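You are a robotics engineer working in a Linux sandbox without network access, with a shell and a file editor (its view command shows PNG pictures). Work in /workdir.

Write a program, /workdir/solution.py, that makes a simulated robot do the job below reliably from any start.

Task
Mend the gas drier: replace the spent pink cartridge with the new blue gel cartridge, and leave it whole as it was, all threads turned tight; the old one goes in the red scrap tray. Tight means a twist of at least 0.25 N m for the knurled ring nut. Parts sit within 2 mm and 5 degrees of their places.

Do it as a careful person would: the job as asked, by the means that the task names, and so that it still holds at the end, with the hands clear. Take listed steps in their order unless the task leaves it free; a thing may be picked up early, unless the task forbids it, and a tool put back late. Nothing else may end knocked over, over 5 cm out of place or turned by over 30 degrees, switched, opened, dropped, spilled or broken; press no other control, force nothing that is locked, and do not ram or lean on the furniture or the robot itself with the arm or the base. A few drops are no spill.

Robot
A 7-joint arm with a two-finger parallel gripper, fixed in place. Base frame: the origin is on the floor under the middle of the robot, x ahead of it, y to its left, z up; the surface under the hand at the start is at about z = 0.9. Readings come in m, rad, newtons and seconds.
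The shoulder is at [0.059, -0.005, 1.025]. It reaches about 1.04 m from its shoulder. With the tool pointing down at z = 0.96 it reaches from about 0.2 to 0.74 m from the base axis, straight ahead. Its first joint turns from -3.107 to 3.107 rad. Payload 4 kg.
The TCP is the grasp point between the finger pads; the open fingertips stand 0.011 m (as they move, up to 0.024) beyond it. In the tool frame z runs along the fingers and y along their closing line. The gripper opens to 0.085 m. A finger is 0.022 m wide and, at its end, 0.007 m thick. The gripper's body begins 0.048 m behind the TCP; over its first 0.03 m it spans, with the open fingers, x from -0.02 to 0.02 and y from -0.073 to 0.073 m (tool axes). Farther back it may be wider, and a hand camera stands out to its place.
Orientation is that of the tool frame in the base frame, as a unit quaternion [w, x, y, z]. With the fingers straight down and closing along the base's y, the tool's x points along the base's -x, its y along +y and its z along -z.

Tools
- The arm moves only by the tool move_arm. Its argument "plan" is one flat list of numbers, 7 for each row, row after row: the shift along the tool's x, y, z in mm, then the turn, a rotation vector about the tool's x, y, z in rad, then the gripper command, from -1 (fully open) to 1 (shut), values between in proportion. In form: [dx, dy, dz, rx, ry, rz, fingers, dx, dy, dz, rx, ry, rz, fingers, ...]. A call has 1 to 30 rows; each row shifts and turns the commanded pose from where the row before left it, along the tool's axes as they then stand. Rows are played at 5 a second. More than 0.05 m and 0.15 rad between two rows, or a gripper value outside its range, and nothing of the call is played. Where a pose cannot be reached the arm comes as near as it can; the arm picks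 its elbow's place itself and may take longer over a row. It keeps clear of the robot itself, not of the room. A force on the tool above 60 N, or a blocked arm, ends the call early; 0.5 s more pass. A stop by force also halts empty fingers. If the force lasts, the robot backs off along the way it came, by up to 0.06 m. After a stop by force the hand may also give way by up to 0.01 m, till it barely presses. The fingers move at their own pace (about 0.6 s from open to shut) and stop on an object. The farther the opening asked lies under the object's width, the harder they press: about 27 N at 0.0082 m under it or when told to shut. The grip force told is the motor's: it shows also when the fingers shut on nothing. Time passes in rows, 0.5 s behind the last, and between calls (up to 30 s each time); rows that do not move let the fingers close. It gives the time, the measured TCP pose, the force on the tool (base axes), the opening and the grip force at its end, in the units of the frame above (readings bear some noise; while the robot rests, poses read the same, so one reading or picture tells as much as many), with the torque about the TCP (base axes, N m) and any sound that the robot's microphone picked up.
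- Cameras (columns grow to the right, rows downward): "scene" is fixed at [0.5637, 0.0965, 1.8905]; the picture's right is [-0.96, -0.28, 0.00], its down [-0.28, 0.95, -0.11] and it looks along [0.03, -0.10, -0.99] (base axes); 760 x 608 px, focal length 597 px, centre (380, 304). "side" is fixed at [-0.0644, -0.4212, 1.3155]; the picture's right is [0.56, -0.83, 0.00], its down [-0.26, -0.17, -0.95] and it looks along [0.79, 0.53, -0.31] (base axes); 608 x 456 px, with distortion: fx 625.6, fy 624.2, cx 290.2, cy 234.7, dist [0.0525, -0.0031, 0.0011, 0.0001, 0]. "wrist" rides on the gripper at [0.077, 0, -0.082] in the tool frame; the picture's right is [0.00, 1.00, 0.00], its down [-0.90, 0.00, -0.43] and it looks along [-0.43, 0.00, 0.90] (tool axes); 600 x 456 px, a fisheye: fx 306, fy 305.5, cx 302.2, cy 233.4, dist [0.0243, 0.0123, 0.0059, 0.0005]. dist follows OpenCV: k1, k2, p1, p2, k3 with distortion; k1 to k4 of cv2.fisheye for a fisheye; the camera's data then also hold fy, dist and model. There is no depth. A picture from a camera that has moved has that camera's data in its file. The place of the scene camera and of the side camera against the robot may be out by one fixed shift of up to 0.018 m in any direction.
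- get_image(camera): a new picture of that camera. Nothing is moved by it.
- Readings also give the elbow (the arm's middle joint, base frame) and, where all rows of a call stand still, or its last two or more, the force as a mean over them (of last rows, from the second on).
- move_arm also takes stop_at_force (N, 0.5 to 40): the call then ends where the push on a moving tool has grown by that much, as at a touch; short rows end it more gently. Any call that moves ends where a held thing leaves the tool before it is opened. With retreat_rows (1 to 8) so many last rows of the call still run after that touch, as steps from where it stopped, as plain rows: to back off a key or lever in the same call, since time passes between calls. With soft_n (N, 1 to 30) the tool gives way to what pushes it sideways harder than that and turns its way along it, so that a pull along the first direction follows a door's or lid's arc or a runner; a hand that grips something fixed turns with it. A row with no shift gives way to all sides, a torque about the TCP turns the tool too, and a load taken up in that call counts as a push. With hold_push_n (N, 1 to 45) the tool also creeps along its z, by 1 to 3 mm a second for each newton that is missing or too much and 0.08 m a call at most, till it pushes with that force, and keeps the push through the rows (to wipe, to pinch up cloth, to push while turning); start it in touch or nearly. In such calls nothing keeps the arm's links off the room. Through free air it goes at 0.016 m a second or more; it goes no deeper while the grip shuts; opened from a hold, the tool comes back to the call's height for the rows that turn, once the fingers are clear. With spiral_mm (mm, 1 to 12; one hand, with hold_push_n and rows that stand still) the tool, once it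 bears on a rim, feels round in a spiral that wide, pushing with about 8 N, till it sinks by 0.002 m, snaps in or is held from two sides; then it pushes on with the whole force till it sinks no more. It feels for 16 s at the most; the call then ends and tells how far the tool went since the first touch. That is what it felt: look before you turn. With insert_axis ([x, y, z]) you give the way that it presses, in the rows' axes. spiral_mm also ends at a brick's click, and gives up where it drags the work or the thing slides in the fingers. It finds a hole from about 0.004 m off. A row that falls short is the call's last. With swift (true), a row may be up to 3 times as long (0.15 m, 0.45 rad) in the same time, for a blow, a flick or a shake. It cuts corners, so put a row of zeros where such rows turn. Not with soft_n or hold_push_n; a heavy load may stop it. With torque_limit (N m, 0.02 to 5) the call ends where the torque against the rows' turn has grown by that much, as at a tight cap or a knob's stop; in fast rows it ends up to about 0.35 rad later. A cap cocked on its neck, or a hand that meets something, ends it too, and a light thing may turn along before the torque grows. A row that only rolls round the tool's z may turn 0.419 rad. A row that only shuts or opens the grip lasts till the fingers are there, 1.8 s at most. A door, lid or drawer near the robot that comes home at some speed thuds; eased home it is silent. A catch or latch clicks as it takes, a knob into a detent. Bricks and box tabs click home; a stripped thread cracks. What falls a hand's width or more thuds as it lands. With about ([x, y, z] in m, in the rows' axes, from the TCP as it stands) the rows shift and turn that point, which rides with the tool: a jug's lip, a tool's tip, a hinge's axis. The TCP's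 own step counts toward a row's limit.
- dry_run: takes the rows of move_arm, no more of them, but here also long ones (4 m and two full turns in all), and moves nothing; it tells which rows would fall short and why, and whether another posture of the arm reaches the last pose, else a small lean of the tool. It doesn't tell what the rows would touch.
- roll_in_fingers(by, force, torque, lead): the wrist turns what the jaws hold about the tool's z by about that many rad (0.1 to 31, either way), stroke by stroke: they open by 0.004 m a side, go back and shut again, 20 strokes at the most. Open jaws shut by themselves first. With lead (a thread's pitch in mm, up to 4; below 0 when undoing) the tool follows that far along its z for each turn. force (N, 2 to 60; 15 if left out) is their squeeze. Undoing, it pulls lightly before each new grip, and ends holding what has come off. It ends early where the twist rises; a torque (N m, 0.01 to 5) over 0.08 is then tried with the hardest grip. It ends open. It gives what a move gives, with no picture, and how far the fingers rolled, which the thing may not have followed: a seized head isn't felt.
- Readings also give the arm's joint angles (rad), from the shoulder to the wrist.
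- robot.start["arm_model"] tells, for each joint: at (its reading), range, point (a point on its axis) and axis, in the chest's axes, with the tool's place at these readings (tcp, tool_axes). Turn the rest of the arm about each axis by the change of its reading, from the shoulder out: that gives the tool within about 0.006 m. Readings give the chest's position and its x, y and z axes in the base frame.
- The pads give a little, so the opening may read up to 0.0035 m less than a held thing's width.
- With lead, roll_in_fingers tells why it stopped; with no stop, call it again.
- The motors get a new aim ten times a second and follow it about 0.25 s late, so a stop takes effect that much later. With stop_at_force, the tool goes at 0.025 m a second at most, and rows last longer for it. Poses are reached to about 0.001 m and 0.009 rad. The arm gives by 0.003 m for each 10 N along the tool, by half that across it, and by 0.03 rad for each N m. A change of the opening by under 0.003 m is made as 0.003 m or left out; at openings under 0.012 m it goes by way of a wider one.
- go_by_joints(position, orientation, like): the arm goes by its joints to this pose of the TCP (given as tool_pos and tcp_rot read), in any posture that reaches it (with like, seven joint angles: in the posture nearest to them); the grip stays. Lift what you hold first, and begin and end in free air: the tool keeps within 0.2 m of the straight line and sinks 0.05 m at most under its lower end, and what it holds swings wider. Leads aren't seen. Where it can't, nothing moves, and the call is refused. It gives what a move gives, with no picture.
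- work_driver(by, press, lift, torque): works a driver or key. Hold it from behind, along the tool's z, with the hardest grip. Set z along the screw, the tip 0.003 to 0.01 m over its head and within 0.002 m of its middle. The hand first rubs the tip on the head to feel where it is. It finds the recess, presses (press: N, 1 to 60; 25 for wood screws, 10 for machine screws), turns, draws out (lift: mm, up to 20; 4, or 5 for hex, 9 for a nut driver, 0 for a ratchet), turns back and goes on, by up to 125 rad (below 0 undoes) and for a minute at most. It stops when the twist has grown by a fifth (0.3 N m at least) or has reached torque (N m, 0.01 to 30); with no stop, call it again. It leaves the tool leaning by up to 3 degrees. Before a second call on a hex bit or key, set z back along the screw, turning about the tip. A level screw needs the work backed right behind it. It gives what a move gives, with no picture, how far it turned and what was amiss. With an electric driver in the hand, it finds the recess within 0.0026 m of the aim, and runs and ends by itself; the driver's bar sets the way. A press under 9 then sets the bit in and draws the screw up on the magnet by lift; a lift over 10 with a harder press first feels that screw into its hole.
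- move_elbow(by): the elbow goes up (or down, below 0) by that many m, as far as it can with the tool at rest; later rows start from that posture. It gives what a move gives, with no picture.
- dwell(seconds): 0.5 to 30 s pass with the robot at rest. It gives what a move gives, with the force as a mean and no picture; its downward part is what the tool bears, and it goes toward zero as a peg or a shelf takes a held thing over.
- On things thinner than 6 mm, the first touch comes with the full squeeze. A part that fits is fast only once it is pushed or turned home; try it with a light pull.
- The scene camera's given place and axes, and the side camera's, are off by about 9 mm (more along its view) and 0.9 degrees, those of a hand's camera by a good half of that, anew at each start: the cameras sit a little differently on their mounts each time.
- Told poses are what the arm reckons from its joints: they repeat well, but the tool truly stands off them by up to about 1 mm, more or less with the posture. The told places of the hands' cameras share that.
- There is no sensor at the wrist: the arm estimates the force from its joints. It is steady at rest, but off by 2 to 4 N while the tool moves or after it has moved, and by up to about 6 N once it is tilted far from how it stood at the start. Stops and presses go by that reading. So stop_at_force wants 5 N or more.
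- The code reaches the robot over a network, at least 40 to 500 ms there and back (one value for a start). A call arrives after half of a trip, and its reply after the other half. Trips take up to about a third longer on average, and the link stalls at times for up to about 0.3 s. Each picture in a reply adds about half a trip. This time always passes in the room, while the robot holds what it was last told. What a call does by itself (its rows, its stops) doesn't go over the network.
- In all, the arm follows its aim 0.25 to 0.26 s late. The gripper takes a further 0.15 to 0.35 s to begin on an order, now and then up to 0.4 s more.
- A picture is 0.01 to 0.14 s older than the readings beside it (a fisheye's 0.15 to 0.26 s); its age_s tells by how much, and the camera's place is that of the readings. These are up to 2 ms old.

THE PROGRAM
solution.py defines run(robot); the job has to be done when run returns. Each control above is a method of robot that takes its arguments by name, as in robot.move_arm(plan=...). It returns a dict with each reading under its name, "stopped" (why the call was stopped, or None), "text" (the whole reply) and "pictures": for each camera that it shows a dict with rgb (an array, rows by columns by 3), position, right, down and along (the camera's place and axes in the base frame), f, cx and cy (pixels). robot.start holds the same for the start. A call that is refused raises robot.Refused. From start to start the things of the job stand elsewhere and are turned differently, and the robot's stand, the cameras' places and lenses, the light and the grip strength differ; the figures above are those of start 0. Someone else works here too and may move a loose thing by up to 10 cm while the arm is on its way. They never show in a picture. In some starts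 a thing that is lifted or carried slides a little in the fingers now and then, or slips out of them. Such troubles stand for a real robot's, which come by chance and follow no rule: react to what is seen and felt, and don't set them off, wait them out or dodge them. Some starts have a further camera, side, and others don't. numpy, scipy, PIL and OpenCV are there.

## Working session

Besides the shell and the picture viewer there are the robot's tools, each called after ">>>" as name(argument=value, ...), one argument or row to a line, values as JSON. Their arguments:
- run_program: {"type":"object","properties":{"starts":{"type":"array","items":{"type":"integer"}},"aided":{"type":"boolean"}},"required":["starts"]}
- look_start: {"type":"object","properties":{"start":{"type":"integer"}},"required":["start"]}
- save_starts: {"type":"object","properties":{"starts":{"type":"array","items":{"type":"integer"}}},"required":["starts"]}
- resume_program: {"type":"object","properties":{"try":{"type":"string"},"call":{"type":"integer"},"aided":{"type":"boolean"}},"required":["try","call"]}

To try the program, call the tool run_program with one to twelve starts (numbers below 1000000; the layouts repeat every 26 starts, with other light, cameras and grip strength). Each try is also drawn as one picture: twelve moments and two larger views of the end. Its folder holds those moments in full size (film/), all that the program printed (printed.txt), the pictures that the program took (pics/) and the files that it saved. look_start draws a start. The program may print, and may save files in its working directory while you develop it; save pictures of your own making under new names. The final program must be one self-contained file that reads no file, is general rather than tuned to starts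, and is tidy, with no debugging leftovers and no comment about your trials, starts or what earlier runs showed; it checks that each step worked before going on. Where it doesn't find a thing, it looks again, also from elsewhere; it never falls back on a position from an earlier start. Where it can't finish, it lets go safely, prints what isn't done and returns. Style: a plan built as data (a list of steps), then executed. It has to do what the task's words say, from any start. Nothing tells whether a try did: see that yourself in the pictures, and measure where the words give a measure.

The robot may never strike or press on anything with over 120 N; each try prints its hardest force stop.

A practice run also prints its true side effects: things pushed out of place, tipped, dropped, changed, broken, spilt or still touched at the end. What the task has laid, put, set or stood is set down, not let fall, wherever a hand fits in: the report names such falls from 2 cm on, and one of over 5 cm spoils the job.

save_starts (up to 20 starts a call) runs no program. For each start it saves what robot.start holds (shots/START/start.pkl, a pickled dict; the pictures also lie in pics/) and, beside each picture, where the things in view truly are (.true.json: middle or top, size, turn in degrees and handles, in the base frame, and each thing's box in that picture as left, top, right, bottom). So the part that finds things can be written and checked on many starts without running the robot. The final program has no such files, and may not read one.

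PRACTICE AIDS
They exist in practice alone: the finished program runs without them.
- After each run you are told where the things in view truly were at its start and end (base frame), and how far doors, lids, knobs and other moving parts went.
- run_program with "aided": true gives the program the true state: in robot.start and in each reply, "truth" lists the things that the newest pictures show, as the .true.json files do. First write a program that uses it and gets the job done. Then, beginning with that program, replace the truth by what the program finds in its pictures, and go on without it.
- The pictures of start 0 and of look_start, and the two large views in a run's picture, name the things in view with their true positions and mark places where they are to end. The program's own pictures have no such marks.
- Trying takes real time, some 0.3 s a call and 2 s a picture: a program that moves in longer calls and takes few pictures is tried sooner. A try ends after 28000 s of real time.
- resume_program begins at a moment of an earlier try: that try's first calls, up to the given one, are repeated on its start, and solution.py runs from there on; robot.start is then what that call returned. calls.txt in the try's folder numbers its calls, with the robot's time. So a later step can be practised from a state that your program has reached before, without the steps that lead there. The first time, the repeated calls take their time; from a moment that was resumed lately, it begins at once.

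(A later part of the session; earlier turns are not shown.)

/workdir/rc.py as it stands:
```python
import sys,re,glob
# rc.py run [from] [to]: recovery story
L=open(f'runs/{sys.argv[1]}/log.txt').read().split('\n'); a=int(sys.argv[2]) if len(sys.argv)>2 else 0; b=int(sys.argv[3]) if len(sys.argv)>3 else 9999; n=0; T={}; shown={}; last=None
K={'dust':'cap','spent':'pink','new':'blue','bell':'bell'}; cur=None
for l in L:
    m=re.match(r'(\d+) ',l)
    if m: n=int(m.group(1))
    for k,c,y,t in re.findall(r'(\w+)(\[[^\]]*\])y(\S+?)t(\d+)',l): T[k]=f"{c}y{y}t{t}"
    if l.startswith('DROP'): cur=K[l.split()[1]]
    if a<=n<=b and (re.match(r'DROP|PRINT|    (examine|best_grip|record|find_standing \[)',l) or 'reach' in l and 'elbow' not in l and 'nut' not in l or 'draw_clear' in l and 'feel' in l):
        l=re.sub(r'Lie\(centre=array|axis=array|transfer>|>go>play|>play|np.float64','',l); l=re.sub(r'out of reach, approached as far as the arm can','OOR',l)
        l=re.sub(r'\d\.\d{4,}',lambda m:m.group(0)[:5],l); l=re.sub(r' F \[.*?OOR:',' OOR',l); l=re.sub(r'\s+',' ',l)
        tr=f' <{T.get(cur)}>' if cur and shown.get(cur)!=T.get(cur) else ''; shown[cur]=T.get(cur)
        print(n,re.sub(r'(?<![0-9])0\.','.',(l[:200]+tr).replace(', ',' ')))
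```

>>> run_program(
  starts=[12,13,20,22,23,25],
  aided=true,
)

```text
start 12: the program ran to its end; ended at 1482 s after 740 calls; force stops 0; side effects: none; picture: runs/025_start12/film.png
truly, at the start (base frame, m): gas drier base middle [0.503, -0.378, 0.926], turned -161.0 degrees; blue gel cartridge middle [0.381, -0.56, 0.942], turned 58.0 degrees; dust cap middle [0.484, -0.384, 1.02], turned -161.0 degrees; guard bell middle [0.484, -0.384, 0.993], turned -161.0 degrees; knurled ring nut middle [0.484, -0.384, 0.948], turned -161.0 degrees; spent pink cartridge middle [0.484, -0.384, 0.978], turned -161.0 degrees; scrap top [0.674, -0.205, 0.904], turned -108.0 degrees
truly, at the end (base frame, m): gas drier base middle [0.492, -0.352, 0.926], turned -105.0 degrees; blue gel cartridge middle [0.487, -0.371, 0.978], turned 83.0 degrees; dust cap middle [0.487, -0.371, 1.02], turned -113.0 degrees; guard bell middle [0.487, -0.371, 0.993], turned -97.0 degrees; knurled ring nut middle [0.487, -0.371, 0.954], turned 16.0 degrees; spent pink cartridge middle [0.676, -0.204, 0.946], turned -79.0 degrees; scrap top [0.674, -0.205, 0.904], turned -108.0 degrees; red scrap tray middle [0.674, -0.205, 0.917], turned -108.0 degrees; leaflet middle [0.766, -0.681, 1.033], turned -119.0 degrees
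bell with nut: it slipped out of the fingers
dust cap: it slipped out of the fingers
spent cartridge: it slipped out of the fingers
new cartridge: it slipped out of the fingers
dust cap: it slipped out of the fingers
bell with nut: it slipped out of the fingers

start 13: the program ran to its end; ended at 1049 s after 605 calls; force stops 0; side effects: none; picture: runs/025_start13/film.png
truly, at the start (base frame, m): gas drier base middle [0.581, -0.145, 0.926], turned -92.0 degrees; blue gel cartridge middle [0.563, -0.341, 0.942], turned -126.0 degrees; dust cap middle [0.581, -0.165, 1.02], turned -92.0 degrees; guard bell middle [0.581, -0.165, 0.993], turned -92.0 degrees; knurled ring nut middle [0.581, -0.165, 0.948], turned -92.0 degrees; spent pink cartridge middle [0.581, -0.165, 0.978], turned -92.0 degrees; scrap top [0.546, 0.12, 0.904], turned -83.0 degrees; red scrap tray middle [0.546, 0.12, 0.917], turned -83.0 degrees
truly, at the end (base frame, m): gas drier base middle [0.582, -0.145, 0.926], turned -91.0 degrees; blue gel cartridge middle [0.581, -0.165, 0.978], turned 96.0 degrees; dust cap middle [0.581, -0.165, 1.02], turned -96.0 degrees; guard bell middle [0.537, -0.127, 0.975], turned -96.0 degrees; knurled ring nut middle [0.537, -0.127, 0.942], turned 37.0 degrees; spent pink cartridge middle [0.546, 0.12, 0.946], turned -101.0 degrees; scrap top [0.546, 0.12, 0.904], turned -83.0 degrees; red scrap tray middle [0.546, 0.12, 0.917], turned -83.0 degrees
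bell with nut: it slipped out of the fingers
bell with nut: it is no longer there
dust cap: it slipped out of the fingers
spent cartridge: it slipped out of the fingers
new cartridge: it slipped out of the fingers
dust cap: it slipped out of the fingers
bell with nut: it slipped out of the fingers
bell with nut: it is no longer there
bell with nut: it is no longer there
bell with nut: it is no longer there
bell with nut: it is no longer there
bell with nut: it is no longer there
bell with nut: it is no longer there
Stopped: the bell with nut could not be moved. Not done: put the bell and the nut back

start 20: the program ran to its end; ended at 1620 s after 931 calls; force stops 0; side effects: none; picture: runs/025_start20/film.png
truly, at the start (base frame, m): gas drier base middle [0.518, -0.158, 0.926], turned -136.0 degrees; blue gel cartridge middle [0.659, -0.338, 0.942], turned -13.0 degrees; dust cap middle [0.504, -0.172, 1.02], turned -136.0 degrees; guard bell middle [0.503, -0.172, 0.993], turned -136.0 degrees; knurled ring nut middle [0.503, -0.172, 0.948], turned -136.0 degrees; spent pink cartridge middle [0.503, -0.172, 0.978], turned -136.0 degrees; scrap top [0.649, 0.114, 0.904], turned -97.0 degrees
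truly, at the end (base frame, m): gas drier base middle [0.504, -0.142, 0.926], turned -95.0 degrees; blue gel cartridge middle [0.502, -0.162, 0.978], turned -29.0 degrees; dust cap middle [0.359, -0.092, 0.921], turned 152.0 degrees; guard bell middle [0.343, -0.094, 0.947], turned -91.0 degrees; knurled ring nut middle [0.359, -0.092, 0.912], turned 106.0 degrees; spent pink cartridge middle [0.649, 0.113, 0.946], turned -132.0 degrees; scrap top [0.649, 0.114, 0.904], turned -97.0 degrees; red scrap tray middle [0.649, 0.114, 0.917], turned -97.0 degrees
bell with nut: it slipped out of the fingers
bell with nut: it is no longer there
bell with nut: it did not come away
dust cap: it slipped out of the fingers
spent cartridge: it slipped out of the fingers
new cartridge: it slipped out of the fingers
new cartridge: the arm was stopped (stopped in row 8: the held thing left the tool; the commanded pose is now the measured one)
new cartridge: the arm fell short of its aim
new cartridge: the arm fell short of its aim
dust cap: it slipped out of the fingers
bell with nut: it slipped out of the fingers
Stopped: the bell with nut was not found. Not done: put the bell and the nut back

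start 22: the program ran to its end; ended at 564 s after 365 calls; force stops 0; side effects: none; picture: runs/025_start22/film.png
truly, at the start (base frame, m): gas drier base middle [0.588, -0.056, 0.926], turned -92.0 degrees; blue gel cartridge middle [0.732, 0.077, 0.942], turned -40.0 degrees; dust cap middle [0.587, -0.076, 1.02], turned -92.0 degrees; guard bell middle [0.587, -0.076, 0.993], turned -92.0 degrees; knurled ring nut middle [0.587, -0.076, 0.948], turned -92.0 degrees; spent pink cartridge middle [0.587, -0.076, 0.978], turned -92.0 degrees; scrap top [0.601, 0.198, 0.904], turned -123.0 degrees; red scrap tray middle [0.601, 0.198, 0.917], turned -123.0 degrees
truly, at the end (base frame, m): gas drier base middle [0.588, -0.056, 0.926], turned -92.0 degrees; blue gel cartridge middle [0.732, 0.077, 0.942], turned -40.0 degrees; dust cap middle [0.597, -0.069, 1.021], turned -90.0 degrees; guard bell middle [0.594, -0.071, 0.995], turned -90.0 degrees; knurled ring nut middle [0.59, -0.074, 0.957], turned 20.0 degrees; spent pink cartridge middle [0.592, -0.073, 0.98], turned -92.0 degrees; scrap top [0.601, 0.198, 0.904], turned -123.0 degrees; red scrap tray middle [0.601, 0.198, 0.917], turned -123.0 degrees
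bell with nut: it slipped out of the fingers
Stopped: the bell with nut was not found. Not done: take off the bell and the nut; take off the dust cap; put the spent cartridge in the scrap tray; put the new cartridge in the drier; put the dust cap back; put the bell and the nut back

start 23: the program ran to its end; ended at 622 s after 307 calls; force stops 0; side effects: none; picture: runs/025_start23/film.png
truly, at the start (base frame, m): gas drier base middle [0.63, -0.024, 0.926], turned -119.0 degrees; blue gel cartridge middle [0.585, -0.194, 0.942], turned -82.0 degrees; dust cap middle [0.621, -0.042, 1.02], turned -119.0 degrees; guard bell middle [0.621, -0.042, 0.993], turned -119.0 degrees; knurled ring nut middle [0.621, -0.042, 0.948], turned -119.0 degrees; spent pink cartridge middle [0.621, -0.042, 0.978], turned -119.0 degrees; scrap top [0.693, 0.22, 0.904], turned -108.0 degrees; red scrap tray middle [0.693, 0.22, 0.917], turned -108.0 degrees
truly, at the end (base frame, m): gas drier base middle [0.63, -0.024, 0.926], turned -119.0 degrees; blue gel cartridge middle [0.585, -0.194, 0.942], turned -82.0 degrees; dust cap middle [0.627, -0.034, 1.021], turned -119.0 degrees; guard bell middle [0.626, -0.036, 0.995], turned -120.0 degrees; knurled ring nut middle [0.623, -0.038, 0.956], turned 9.0 degrees; spent pink cartridge middle [0.623, -0.038, 0.98], turned -119.0 degrees; scrap top [0.693, 0.22, 0.904], turned -108.0 degrees; red scrap tray middle [0.693, 0.22, 0.917], turned -108.0 degrees; leaflet middle [0.989, 0.002, 1.033], turned -72.0 degrees
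bell with nut: it slipped out of the fingers
bell with nut: it is no longer there
bell with nut: it is no longer there
bell with nut: it is no longer there
bell with nut: it is no longer there
bell with nut: it is no longer there
bell with nut: it is no longer there
Stopped: the bell with nut could not be moved. Not done: take off the bell and the nut; take off the dust cap; put the spent cartridge in the scrap tray; put the new cartridge in the drier; put the dust cap back; put the bell and the nut back

start 25: the program ran to its end; ended at 2624 s after 1461 calls; force stops 0; side effects: none; picture: runs/025_start25/film.png
truly, at the start (base frame, m): gas drier base middle [0.558, -0.099, 0.926], turned -16.0 degrees; blue gel cartridge middle [0.631, -0.309, 0.942], turned 53.0 degrees; dust cap middle [0.577, -0.104, 1.02], turned -16.0 degrees; guard bell middle [0.577, -0.104, 0.993], turned -16.0 degrees; knurled ring nut middle [0.577, -0.104, 0.948], turned -16.0 degrees; spent pink cartridge middle [0.577, -0.104, 0.978], turned -16.0 degrees; scrap top [0.685, 0.206, 0.904], turned -98.0 degrees
truly, at the end (base frame, m): gas drier base middle [0.558, -0.098, 0.926], turned -16.0 degrees; blue gel cartridge middle [0.631, -0.309, 0.942], turned 53.0 degrees; dust cap middle [0.577, -0.104, 1.02], turned -16.0 degrees; guard bell middle [0.582, 0.061, 0.924], turned -28.0 degrees; knurled ring nut middle [0.558, 0.023, 0.929], turned 171.0 degrees; spent pink cartridge middle [0.577, -0.104, 0.978], turned -16.0 degrees; scrap top [0.685, 0.206, 0.904], turned -98.0 degrees
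bell with nut: it slipped out of the fingers
bell with nut: the arm fell short of its aim
bell with nut: the arm fell short of its aim
bell with nut: the arm fell short of its aim
bell with nut: the arm fell short of its aim
bell with nut: the arm fell short of its aim
bell with nut: the arm fell short of its aim
Stopped: the bell with nut could not be moved. Not done: take off the bell and the nut; take off the dust cap; put the spent cartridge in the scrap tray; put the new cartridge in the drier; put the dust cap back; put the bell and the nut back
```

```bash
cd /workdir && for s in 12 20; do echo == $s; grep -n -E "DROP bell|PRINT bell|base\[" runs/025_start$s/log.txt | python3 -c "
import sys,re
last=None
for l in sys.stdin:
    m=re.search(r'base\[(.*?)\]y(\S+?)t',l)
    if m:
        y=float(m.group(2))
        if last is None or abs(y-last)>4: print(*l.split(':',1)[1].split()[:3],m.group(0),re.search(r'F \[.*?o \S+',l).group(0) if 'F [' in l else '', *re.findall(r'(?:nut|bell)\[.*?t\d+',l)); last=y
    else: print(l.split(':',1)[1].strip())
" | cut -c1-260 | head -24; done; for s in 22 23 25; do echo == $s;  python3 rc.py 025_start$s | grep -A5 DROP | cut -c1-180; done
```

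```text
== 12
DROP bell with nut transfer>pick>lift>rise>go>play 8 of 9
PRINT bell with nut: it slipped out of the fingers
212 t=440.8 transfer>undo_nut>work_nut>strokes>turn_hand>play base[0.501, -0.367, 0.926]y-146.0t F [4.2, -2.8, 0.9] Tz -0.87 o 0.0572 bell[0.485, -0.378, 0.993]y-146.0t0 nut[0.485, -0.378, 0.954]y-33.0t0
217 t=451.6 transfer>undo_nut>work_nut>strokes>turn_hand>play base[0.501, -0.367, 0.926]y-141.0t F [5.5, -6.0, 0.5] Tz -0.37 o 0.0575 bell[0.486, -0.379, 0.993]y-141.0t0 nut[0.486, -0.379, 0.954]y-28.0t0
223 t=464.3 transfer>undo_nut>work_nut>strokes>turn_hand>play base[0.5, -0.363, 0.926]y-132.0t F [4.5, -1.7, 1.7] Tz -0.53 o 0.0581 bell[0.486, -0.378, 0.993]y-132.0t0 nut[0.486, -0.378, 0.954]y-19.0t0
228 t=475.0 transfer>undo_nut>work_nut>strokes>turn_hand>play base[0.497, -0.358, 0.926]y-125.0t F [5.3, -1.9, 0.3] Tz -0.62 o 0.0572 bell[0.485, -0.374, 0.993]y-125.0t0 nut[0.485, -0.374, 0.954]y-12.0t0
233 t=485.7 transfer>undo_nut>work_nut>strokes>turn_hand>play base[0.497, -0.358, 0.926]y-120.0t F [8.5, -6.9, 1.2] Tz -0.74 o 0.0572 bell[0.487, -0.375, 0.993]y-120.0t0 nut[0.487, -0.375, 0.954]y-6.0t0
245 t=511.9 transfer>undo_nut>work_nut>strokes>turn_hand>play base[0.495, -0.356, 0.926]y-112.0t F [6.1, -3.6, 0.3] Tz -0.36 o 0.0581 bell[0.488, -0.375, 0.993]y-112.0t0 nut[0.488, -0.375, 0.954]y1.0t0
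251 t=524.8 transfer>undo_nut>work_nut>strokes>turn_hand>play base[0.492, -0.352, 0.926]y-105.0t F [6.6, -2.5, 1.8] Tz -0.65 o 0.0575 bell[0.486, -0.372, 0.993]y-104.0t0 nut[0.487, -0.371, 0.954]y8.0t0
DROP bell with nut transfer>pick>lift>rise>go>play 8 of 11
PRINT bell with nut: it slipped out of the fingers
== 20
DROP bell with nut transfer>pick>lift>rise>go>play 2 of 9
PRINT bell with nut: it slipped out of the fingers
PRINT bell with nut: it is no longer there
229 t=405.9 transfer>undo_nut>work_nut>strokes>turn_hand>play base[0.515, -0.153, 0.926]y-129.0t F [5.3, -1.4, -0.8] Tz -0.87 o 0.058 bell[0.503, -0.169, 0.993]y-131.0t0 nut[0.502, -0.169, 0.954]y-3.0t0
240 t=426.2 transfer>undo_nut>work_nut>strokes>turn_hand>play base[0.508, -0.144, 0.926]y-116.0t F [3.4, -0.8, -0.7] Tz -0.49 o 0.0573 bell[0.5, -0.162, 0.993]y-120.0t0 nut[0.499, -0.162, 0.954]y9.0t0
252 t=447.7 transfer>undo_nut>work_nut>strokes>turn_hand>play base[0.509, -0.144, 0.926]y-109.0t F [8.0, -2.7, 0.1] Tz -0.47 o 0.0577 bell[0.503, -0.164, 0.993]y-113.0t0 nut[0.503, -0.163, 0.954]y17.0t0
258 t=458.8 transfer>undo_nut>work_nut>strokes>turn_hand>play base[0.506, -0.142, 0.926]y-104.0t F [8.2, -1.3, -1.0] Tz -0.83 o 0.058 bell[0.501, -0.162, 0.993]y-110.0t0 nut[0.501, -0.161, 0.954]y22.0t0
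270 t=480.7 transfer>undo_nut>work_nut>strokes>turn_hand>play base[0.504, -0.142, 0.926]y-95.0t F [5.6, -0.5, -1.6] Tz -0.92 o 0.0573 bell[0.502, -0.162, 0.993]y-102.0t0 nut[0.502, -0.162, 0.954]y30.0t0
PRINT bell with nut: it did not come away
DROP bell with nut transfer>into_drier>set_down>go>play 3 of 7
PRINT bell with nut: it slipped out of the fingers
== 22
158 DROP bell with nut pick>lift>rise 7 of 9 <[.588 -.077 1.009]y-92.0t0>
161 PRINT bell with nut: it slipped out of the fingers <[.594 -.071 .995]y-90.0t7>
161  record bell with nut [ .403 -.074 .9 ]
177  examine bell with nut [ .260 -.030 .92 ] -> None
183  examine bell with nut [ .266 -.070 .92 ] -> None
189  examine bell with nut [.264 .009 .92 ] -> None
== 23
157 DROP bell with nut pick>lift>rise 5 of 9 <[.621 -.042 1.009]y-119.0t0>
160 PRINT bell with nut: it slipped out of the fingers <[.626 -.036 .995]y-120.0t6>
160  record bell with nut [.404 .084 .9 ]
170  record bell with nut None
173 173 t=381.3 find>seek>scan>overlook>rise 10 [.626 -.032 1.244] OOR row 8 (row 8: joint 6 at its end (1 is at the shoulder); short by .008 m and .0 rad) J [.3 .7 .6 .2 .0 2.1 -1
174 174 t=382.7 find>seek>scan>overlook>rise 4 [.625 -.033 1.247] OOR row 2 (row 2: joint 6 at its end (1 is at the shoulder); short by .006 m and .017 rad) J [.2 .7 .6 .2 .0 2.1 -
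== 25
168 DROP bell with nut onto_table>approach>travel 3 of 13 <[.578 -.104 1.137]y-16.0t0>
170 PRINT bell with nut: it slipped out of the fingers <[.582 .061 .924]y-28.0t95>
170  record bell with nut [.455 .081 .9 ]
186  examine bell with nut [.563 .017 .92 ] -> None
192  examine bell with nut [.639 .155 .92 ] -> None
200  examine bell with nut [.439 .156 .92 ] -> None
```

```bash
cd /workdir && cat > tl.py <<'E'
import sys,re
# compact timeline: run from to regex
L=open(f'runs/{sys.argv[1]}/log.txt').read().split('\n'); a,b=int(sys.argv[2]),int(sys.argv[3]); n=0
for l in L:
    m=re.match(r'(\d+) ',l)
    if m: n=int(m.group(1))
    if a<=n<=b and re.search(sys.argv[4],l):
        if m and 't=' in l:
            w=l.split()[2].replace('>play','').split('>'); z=re.search(r'\[\S+ \S+ (\S+)\] F (\[.*?\]) Tz (\S+) o (\S+)',l)
            print(n,'>'.join(w[-3:]),'z',z.group(1),z.group(2).replace(',',''),'Tz',z.group(3),'o',z.group(4),'STOP' if 'stopped' in l else '',re.sub(r'(?<![0-9])0\.','.',l.split('|')[-1].replace(', ',' ')))
        else: print(l[:150])
E
python3 tl.py 025_start12 150 275 'DROP|PRINT|turn_hand|lift|take>jaws' | cut -c1-190; echo; python3 tl.py 025_start20 150 330 'DROP|PRINT|turn_hand|lift|take>jaws|let_go>lower' | cut -c1-190
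```

```text
156 pick>take>jaws z 1.0161 [0.4 -0.1 1.9] Tz 0.39 o 0.0421   
157 pick>lift>feel z 1.0316 [0.2 1.5 -2.0] Tz -0.01 o 0.0421   bell[.484 -.384 1.008]y-161.0t0 nut[.484 -.384 .963]y-52.0t0
DROP bell with nut transfer>pick>lift>rise>go>play 8 of 9
158 lift>rise>go z 1.1595 [1.7 0.5 -0.5] Tz -0.02 o 0.0   cap[.485 -.384 1.02]y-161.0t0 bell[.484 -.384 .993]y-161.0t0 nut[.484 -.384 .954]y-51.0t0
PRINT bell with nut: it slipped out of the fingers
212 work_nut>strokes>turn_hand z 0.9612 [4.2 -2.8 0.9] Tz -0.87 o 0.0572   base[.501 -.367 .926]y-146.0t0 cap[.485 -.378 1.02]y-146.0t0 bell[.485 -.378 .993]y-146.0t0 nut[.485 -.378 .954]y-3
217 work_nut>strokes>turn_hand z 0.9637 [5.5 -6.0 0.5] Tz -0.37 o 0.0575   base[.501 -.367 .926]y-141.0t0 cap[.486 -.379 1.02]y-142.0t0 bell[.486 -.379 .993]y-141.0t0 nut[.486 -.379 .954]y-2
223 work_nut>strokes>turn_hand z 0.9626 [4.5 -1.7 1.7] Tz -0.53 o 0.0581   base[.5 -.363 .926]y-132.0t0 cap[.487 -.377 1.02]y-133.0t0 bell[.486 -.378 .993]y-132.0t0 nut[.486 -.378 .954]y-19.
228 work_nut>strokes>turn_hand z 0.9633 [5.3 -1.9 0.3] Tz -0.62 o 0.0572   base[.497 -.358 .926]y-125.0t0 cap[.486 -.374 1.02]y-125.0t0 bell[.485 -.374 .993]y-125.0t0 nut[.485 -.374 .954]y-1
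233 work_nut>strokes>turn_hand z 0.9631 [8.5 -6.9 1.2] Tz -0.74 o 0.0572   base[.497 -.358 .926]y-120.0t0 cap[.487 -.375 1.02]y-120.0t0 bell[.487 -.375 .993]y-120.0t0 nut[.487 -.375 .954]y-6
239 work_nut>strokes>turn_hand z 0.9624 [5.6 -4.3 -0.5] Tz -0.4 o 0.0575   base[.497 -.357 .926]y-116.0t0 cap[.488 -.375 1.02]y-116.0t0 bell[.488 -.375 .993]y-116.0t0 nut[.488 -.375 .954]y-2
245 work_nut>strokes>turn_hand z 0.9632 [6.1 -3.6 0.3] Tz -0.36 o 0.0581   base[.495 -.356 .926]y-112.0t0 cap[.488 -.374 1.02]y-112.0t0 bell[.488 -.375 .993]y-112.0t0 nut[.488 -.375 .954]y1.
251 work_nut>strokes>turn_hand z 0.9628 [6.6 -2.5 1.8] Tz -0.65 o 0.0575   base[.492 -.352 .926]y-105.0t0 cap[.487 -.371 1.02]y-105.0t0 bell[.486 -.372 .993]y-104.0t0 nut[.487 -.371 .954]y8.
265 pick>take>jaws z 1.0162 [0.2 0.8 0.3] Tz 0.13 o 0.0421   bell[.488 -.371 .993]y-105.0t0
266 pick>lift>feel z 1.0328 [0.4 1.2 -2.3] Tz -0.08 o 0.0421   bell[.488 -.372 1.009]y-105.0t0 nut[.487 -.371 .964]y8.0t0
267 lift>rise>go z 1.1597 [0.2 1.5 -1.7] Tz 0.01 o 0.0421   bell[.488 -.371 1.136]y-105.0t0 nut[.488 -.371 1.091]y8.0t0

153 work_nut>strokes>turn_hand z 0.9638 [0.1 1.2 2.6] Tz -0.26 o 0.0577   nut[.504 -.171 .954]y-12.0t0
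PRINT Done: undo the ring nut
166 pick>take>jaws z 1.0164 [0.6 0.6 -0.1] Tz -0.07 o 0.0418   
167 pick>lift>feel z 1.0315 [0.9 0.4 -1.6] Tz -0.14 o 0.0418   bell[.504 -.172 1.008]y-136.0t0 nut[.504 -.172 .963]y-12.0t0
DROP bell with nut transfer>pick>lift>rise>go>play 2 of 9
168 lift>rise>go z 1.1598 [1.4 0.3 -2.4] Tz -0.35 o 0.0   cap[.503 -.172 1.02]y-138.0t0 bell[.504 -.172 .993]y-137.0t0 nut[.503 -.172 .954]y-13.0t0
PRINT bell with nut: it slipped out of the fingers
PRINT bell with nut: it is no longer there
229 work_nut>strokes>turn_hand z 0.9632 [5.3 -1.4 -0.8] Tz -0.87 o 0.058   base[.515 -.153 .926]y-129.0t0 cap[.502 -.169 1.02]y-130.0t0 bell[.503 -.169 .993]y-131.0t0 nut[.502 -.169 .954]y-3
235 work_nut>strokes>turn_hand z 0.9641 [5.4 -1.5 1.2] Tz -0.93 o 0.058   base[.514 -.151 .926]y-125.0t0 cap[.502 -.168 1.02]y-127.0t0 bell[.503 -.168 .993]y-128.0t0 nut[.503 -.168 .954]y1.0
240 work_nut>strokes>turn_hand z 0.9629 [3.4 -0.8 -0.7] Tz -0.49 o 0.0573   base[.508 -.144 .926]y-116.0t0 cap[.499 -.162 1.02]y-118.0t0 bell[.5 -.162 .993]y-120.0t0 nut[.499 -.162 .954]y9.0
246 work_nut>strokes>turn_hand z 0.9635 [6.0 -1.5 -1.0] Tz -0.81 o 0.0573   base[.511 -.147 .926]y-112.0t0 cap[.503 -.165 1.02]y-114.0t0 bell[.503 -.165 .993]y-116.0t0 nut[.503 -.165 .954]y1
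252 work_nut>strokes>turn_hand z 0.9638 [8.0 -2.7 0.1] Tz -0.47 o 0.0577   base[.509 -.144 .926]y-109.0t0 cap[.502 -.164 1.02]y-110.0t0 bell[.503 -.164 .993]y-113.0t0 nut[.503 -.163 .954]y17
258 work_nut>strokes>turn_hand z 0.9635 [8.2 -1.3 -1.0] Tz -0.83 o 0.058   base[.506 -.142 .926]y-104.0t0 cap[.501 -.162 1.02]y-106.0t0 bell[.501 -.162 .993]y-110.0t0 nut[.501 -.161 .954]y22
264 work_nut>strokes>turn_hand z 0.9633 [7.2 1.0 -1.3] Tz -1.0 o 0.058   base[.505 -.142 .926]y-101.0t0 cap[.501 -.162 1.02]y-102.0t0 bell[.502 -.162 .993]y-107.0t0 nut[.502 -.162 .954]y25.0
270 work_nut>strokes>turn_hand z 0.9631 [5.6 -0.5 -1.6] Tz -0.92 o 0.0573   base[.504 -.142 .926]y-95.0t0 cap[.501 -.162 1.02]y-97.0t0 bell[.502 -.162 .993]y-102.0t0 nut[.502 -.162 .954]y30.
284 pick>take>jaws z 1.016 [0.8 -0.1 0.4] Tz -0.05 o 0.0415   
285 pick>lift>feel z 1.0218 [1.1 -0.2 -0.7] Tz -0.3 o 0.0415 STOP  cap[.502 -.162 1.02]y-97.0t0 bell[.501 -.162 .999]y-102.0t0 nut[.502 -.161 .954]y31.0t0
PRINT bell with nut: it did not come away
286 let_go>lower>feel z 1.0158 [-0.2 0.2 0.4] Tz -0.23 o 0.0415 STOP  bell[.501 -.162 .993]y-102.0t0 nut[.501 -.161 .954]y31.0t0
302 work_nut>strokes>turn_hand z 0.9631 [1.3 1.8 -0.5] Tz -0.41 o 0.0577   nut[.502 -.162 .954]y80.0t0
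307 work_nut>strokes>turn_hand z 0.9632 [1.7 0.6 -1.1] Tz -0.21 o 0.0577   nut[.501 -.162 .954]y128.0t0
312 work_nut>strokes>turn_hand z 0.9635 [2.5 0.9 -0.8] Tz -0.19 o 0.058   nut[.501 -.161 .954]y178.0t0
317 work_nut>strokes>turn_hand z 0.9634 [0.4 1.6 -0.6] Tz -0.32 o 0.0583   nut[.501 -.161 .954]y-133.0t0
322 work_nut>strokes>turn_hand z 0.9638 [-0.1 1.5 2.8] Tz -0.17 o 0.058   nut[.501 -.162 .954]y-84.0t0
327 work_nut>strokes>turn_hand z 0.9643 [2.0 -0.3 1.6] Tz -0.37 o 0.0577   nut[.502 -.161 .954]y-34.0t0
```

```bash
cd /workdir && python3 rc.py 025_start20 470 640 | grep -E "DROP|PRINT|OOR|best_grip|examine" | cut -c1-230 | head -30; echo; python3 rc.py 025_start25 170 420 | grep -B3 "fell short" | cut -c1-230 | head -8;  python3 rc.py 025_start13 150 215 | cut -c1-150; grep -h "PIC.*pick>see" runs/025_start13/log.txt | awk '{printf "%s ",$1}';  grep -h "PIC.*pick>see" runs/025_start20/log.txt | awk '{printf "%s ",$1}'
```

```text
489 PRINT Done: put the spent cartridge in the scrap tray <[.649 .113 .946]y-132.0t0>
501 DROP new cartridge into_drier>sight_drier>approach>travel 6 of 12 <[.66 -.338 1.083]y-13.0t0>
503 PRINT new cartridge: it slipped out of the fingers <[.367 -.13 .915]y-107.0t90>
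519  examine new cartridge [ .373 -.130 .92 ] -> ([ .366 -.129 .915]) ([-.954 .295 -.047]))
525  examine new cartridge [ .366 -.129 .915] -> ([ .367  -.130 .916]) ([-.955 .293 -.025]))
525  best_grip [ .367 -.130 .923] [-17. . . 90.]
532 PRINT new cartridge: the arm was stopped (stopped in row 8: the held thing left the tool; the commanded pose is now the measured one) <[.365 -.127 .917]y-107.0t90>
548  examine new cartridge [ .367 -.126 .92 ] -> ([ .365 -.126 .915]) ([-.954 .294  -.048])) <[.365 -.127 .915]y-107.0t90>
554  examine new cartridge [ .365 -.126 .915] -> ([ .365 -.126 .915]) ([-.955 .294 -.021]))
554  best_grip [ .365 -.126 .922] [-17. . . 90.]
569 569 t=1051.0 find>seek>stand_up>overlook>rise 11 [.510 -.336 1.171] OOR row 5 (row 5: joint 6 at its end (1 is at the shoulder); short by .007 m and .0 rad) J [-.6 .7 .0 .3 -.0 2.1 -1 <[.491 -.317 .915]y133.0t90>
570 570 t=1051.8 find>seek>stand_up>overlook>rise 7 [.509 -.337 1.174] OOR row 1 (row 1: joint 6 at its end (1 is at the shoulder); short by .008 m and .0 rad) J [-.6 .7 .0 .4 -.0 2.0 -1.
570 PRINT new cartridge: the arm fell short of its aim
573 573 t=1054.5 overlook>rise 7 [.508 -.336 1.185] OOR row 2 (row 2: joint 6 at its end (1 is at the shoulder); short by .02 m and .017 rad) J [-.6 .7 .2 .4 -.1 2.0 -1.7] | 
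574 574 t=1055.3 overlook>rise 6 [.507 -.336 1.187] OOR row 1 (row 1: joint 6 at its end (1 is at the shoulder); short by .01 m and .0 rad) J [-.6 .7 -.0 .3 .0 2.1 -1.7] | 
574 PRINT new cartridge: the arm fell short of its aim
577 577 t=1057.9 overlook>rise 6 [.506 -.335 1.198] OOR row 2 (row 2: joint 6 at its end (1 is at the shoulder); short by .023 m and .035 rad) J [-.7 .7 -.2 .3 .1 2.1 -1.8] | 
578 578 t=1058.7 overlook>rise 6 [.505 -.334 1.199] OOR row 1 (row 1: joint 6 at its end (1 is at the shoulder); short by .008 m and .017 rad) J [-.7 .7 -.1 .3 .0 2.1 -1.8] | 
590  examine new cartridge [ .489 -.318 .92 ] -> ([ .490 -.317 .913]) ([.730 .682 .020]))
596  examine new cartridge [ .490 -.317 .913] -> ([ .490 -.318 .916 ]) ([.733 .679 .004]))
596  best_grip [ .496 -.313 .926] [-137. -30. 60. .]
618  examine new cartridge [ .511 -.338 .9 ] -> ([ .522 -.336 .942]) ([. . 1.]))

381  examine bell with nut [ .509 -.033 .92 ] -> None
382 382 t=758.3 find>seek>scan>overlook>swing>travel 24 [.157 .303 1.254] OOR row 17 (row 17: the arm would meet the robot's body; short by .032 m and .07 rad) J [.8 -.3 -.3 1.5 -.1 1.5 .
383 383 t=759.5 find>seek>scan>overlook>swing>travel 9 [.156 .304 1.254] OOR row 1 (row 1: the arm would meet the robot's body; short by .014 m and .035 rad) J [.8 -.3 -.3 1.5 -.1 1.5 .0]
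383 PRINT bell with nut: the arm fell short of its aim
158 DROP bell with nut onto_table>approach>travel 3 of 9 <[.581 -.164 1.136]y-91.0t0>
160 PRINT bell with nut: it slipped out of the fingers <[.444 -.13 .945]y-82.0t0>
160  record bell with nut [ .389 -.110 .9 ]
176  examine bell with nut [ .261 -.067 .92 ] -> None
182  examine bell with nut [ .265 -.107 .92 ] -> None
188  examine bell with nut [ .259 -.027 .92 ] -> None
194  examine bell with nut [.261 .012 .92 ] -> None
200  examine bell with nut [ .315 -.277 .92 ] -> None
208  examine bell with nut [ .430 -.070 .92 ] -> None
214  examine bell with nut [ .412 -.034 .92 ] -> None
153 238 259 295 319 378 402 439 462 163 281 347 374 412 470 495 624 649 689 713 
```

```bash
cd /workdir && for s in 13 20 23; do echo == $s; grep -B5 "PRINT bell with nut: it is no longer" runs/025_start$s/log.txt | grep -E "PIC|circle|examine" | cut -c1-130 | head -9; done
```

```text
== 13
    circle KNURL guess [ 0.4439 -0.1284  0.954 ] -> None
    circle KNURL guess [ 0.4439 -0.1284  0.972 ] -> None
    circle KNURL guess [ 0.4439 -0.1284  0.972 ] -> None
    circle KNURL guess [ 0.4439 -0.1284  0.972 ] -> None
    examine bell with nut [ 0.4439 -0.1284  0.949 ] -> None
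    circle KNURL guess [ 0.5374 -0.1271  0.954 ] -> None
    circle KNURL guess [ 0.5374 -0.1271  0.972 ] -> None
    circle KNURL guess [ 0.5374 -0.1271  0.972 ] -> [ 0.5349 -0.1265  0.972 ] r=29.01
    circle KNURL guess [ 0.5374 -0.1271  0.972 ] -> None
== 20
    circle KNURL guess [ 0.503  -0.1721  0.954 ] -> None
    circle KNURL guess [ 0.503  -0.1721  0.972 ] -> None
    circle KNURL guess [ 0.503  -0.1721  0.972 ] -> None
    circle KNURL guess [ 0.503  -0.1721  0.972 ] -> None
    examine bell with nut [ 0.503  -0.1721  0.993 ] -> None
== 23
    circle KNURL guess [ 0.6235 -0.0395  0.954 ] -> None
    circle KNURL guess [ 0.6235 -0.0395  0.972 ] -> None
    circle KNURL guess [ 0.6235 -0.0395  0.972 ] -> None
    circle KNURL guess [ 0.6235 -0.0395  0.972 ] -> None
    examine bell with nut [ 0.6235 -0.0395  0.975 ] -> None
    circle KNURL guess [ 0.6226 -0.0393  0.954 ] -> None
    circle KNURL guess [ 0.6226 -0.0393  0.972 ] -> None
    circle KNURL guess [ 0.6226 -0.0393  0.972 ] -> None
    circle KNURL guess [ 0.6226 -0.0393  0.972 ] -> None
```

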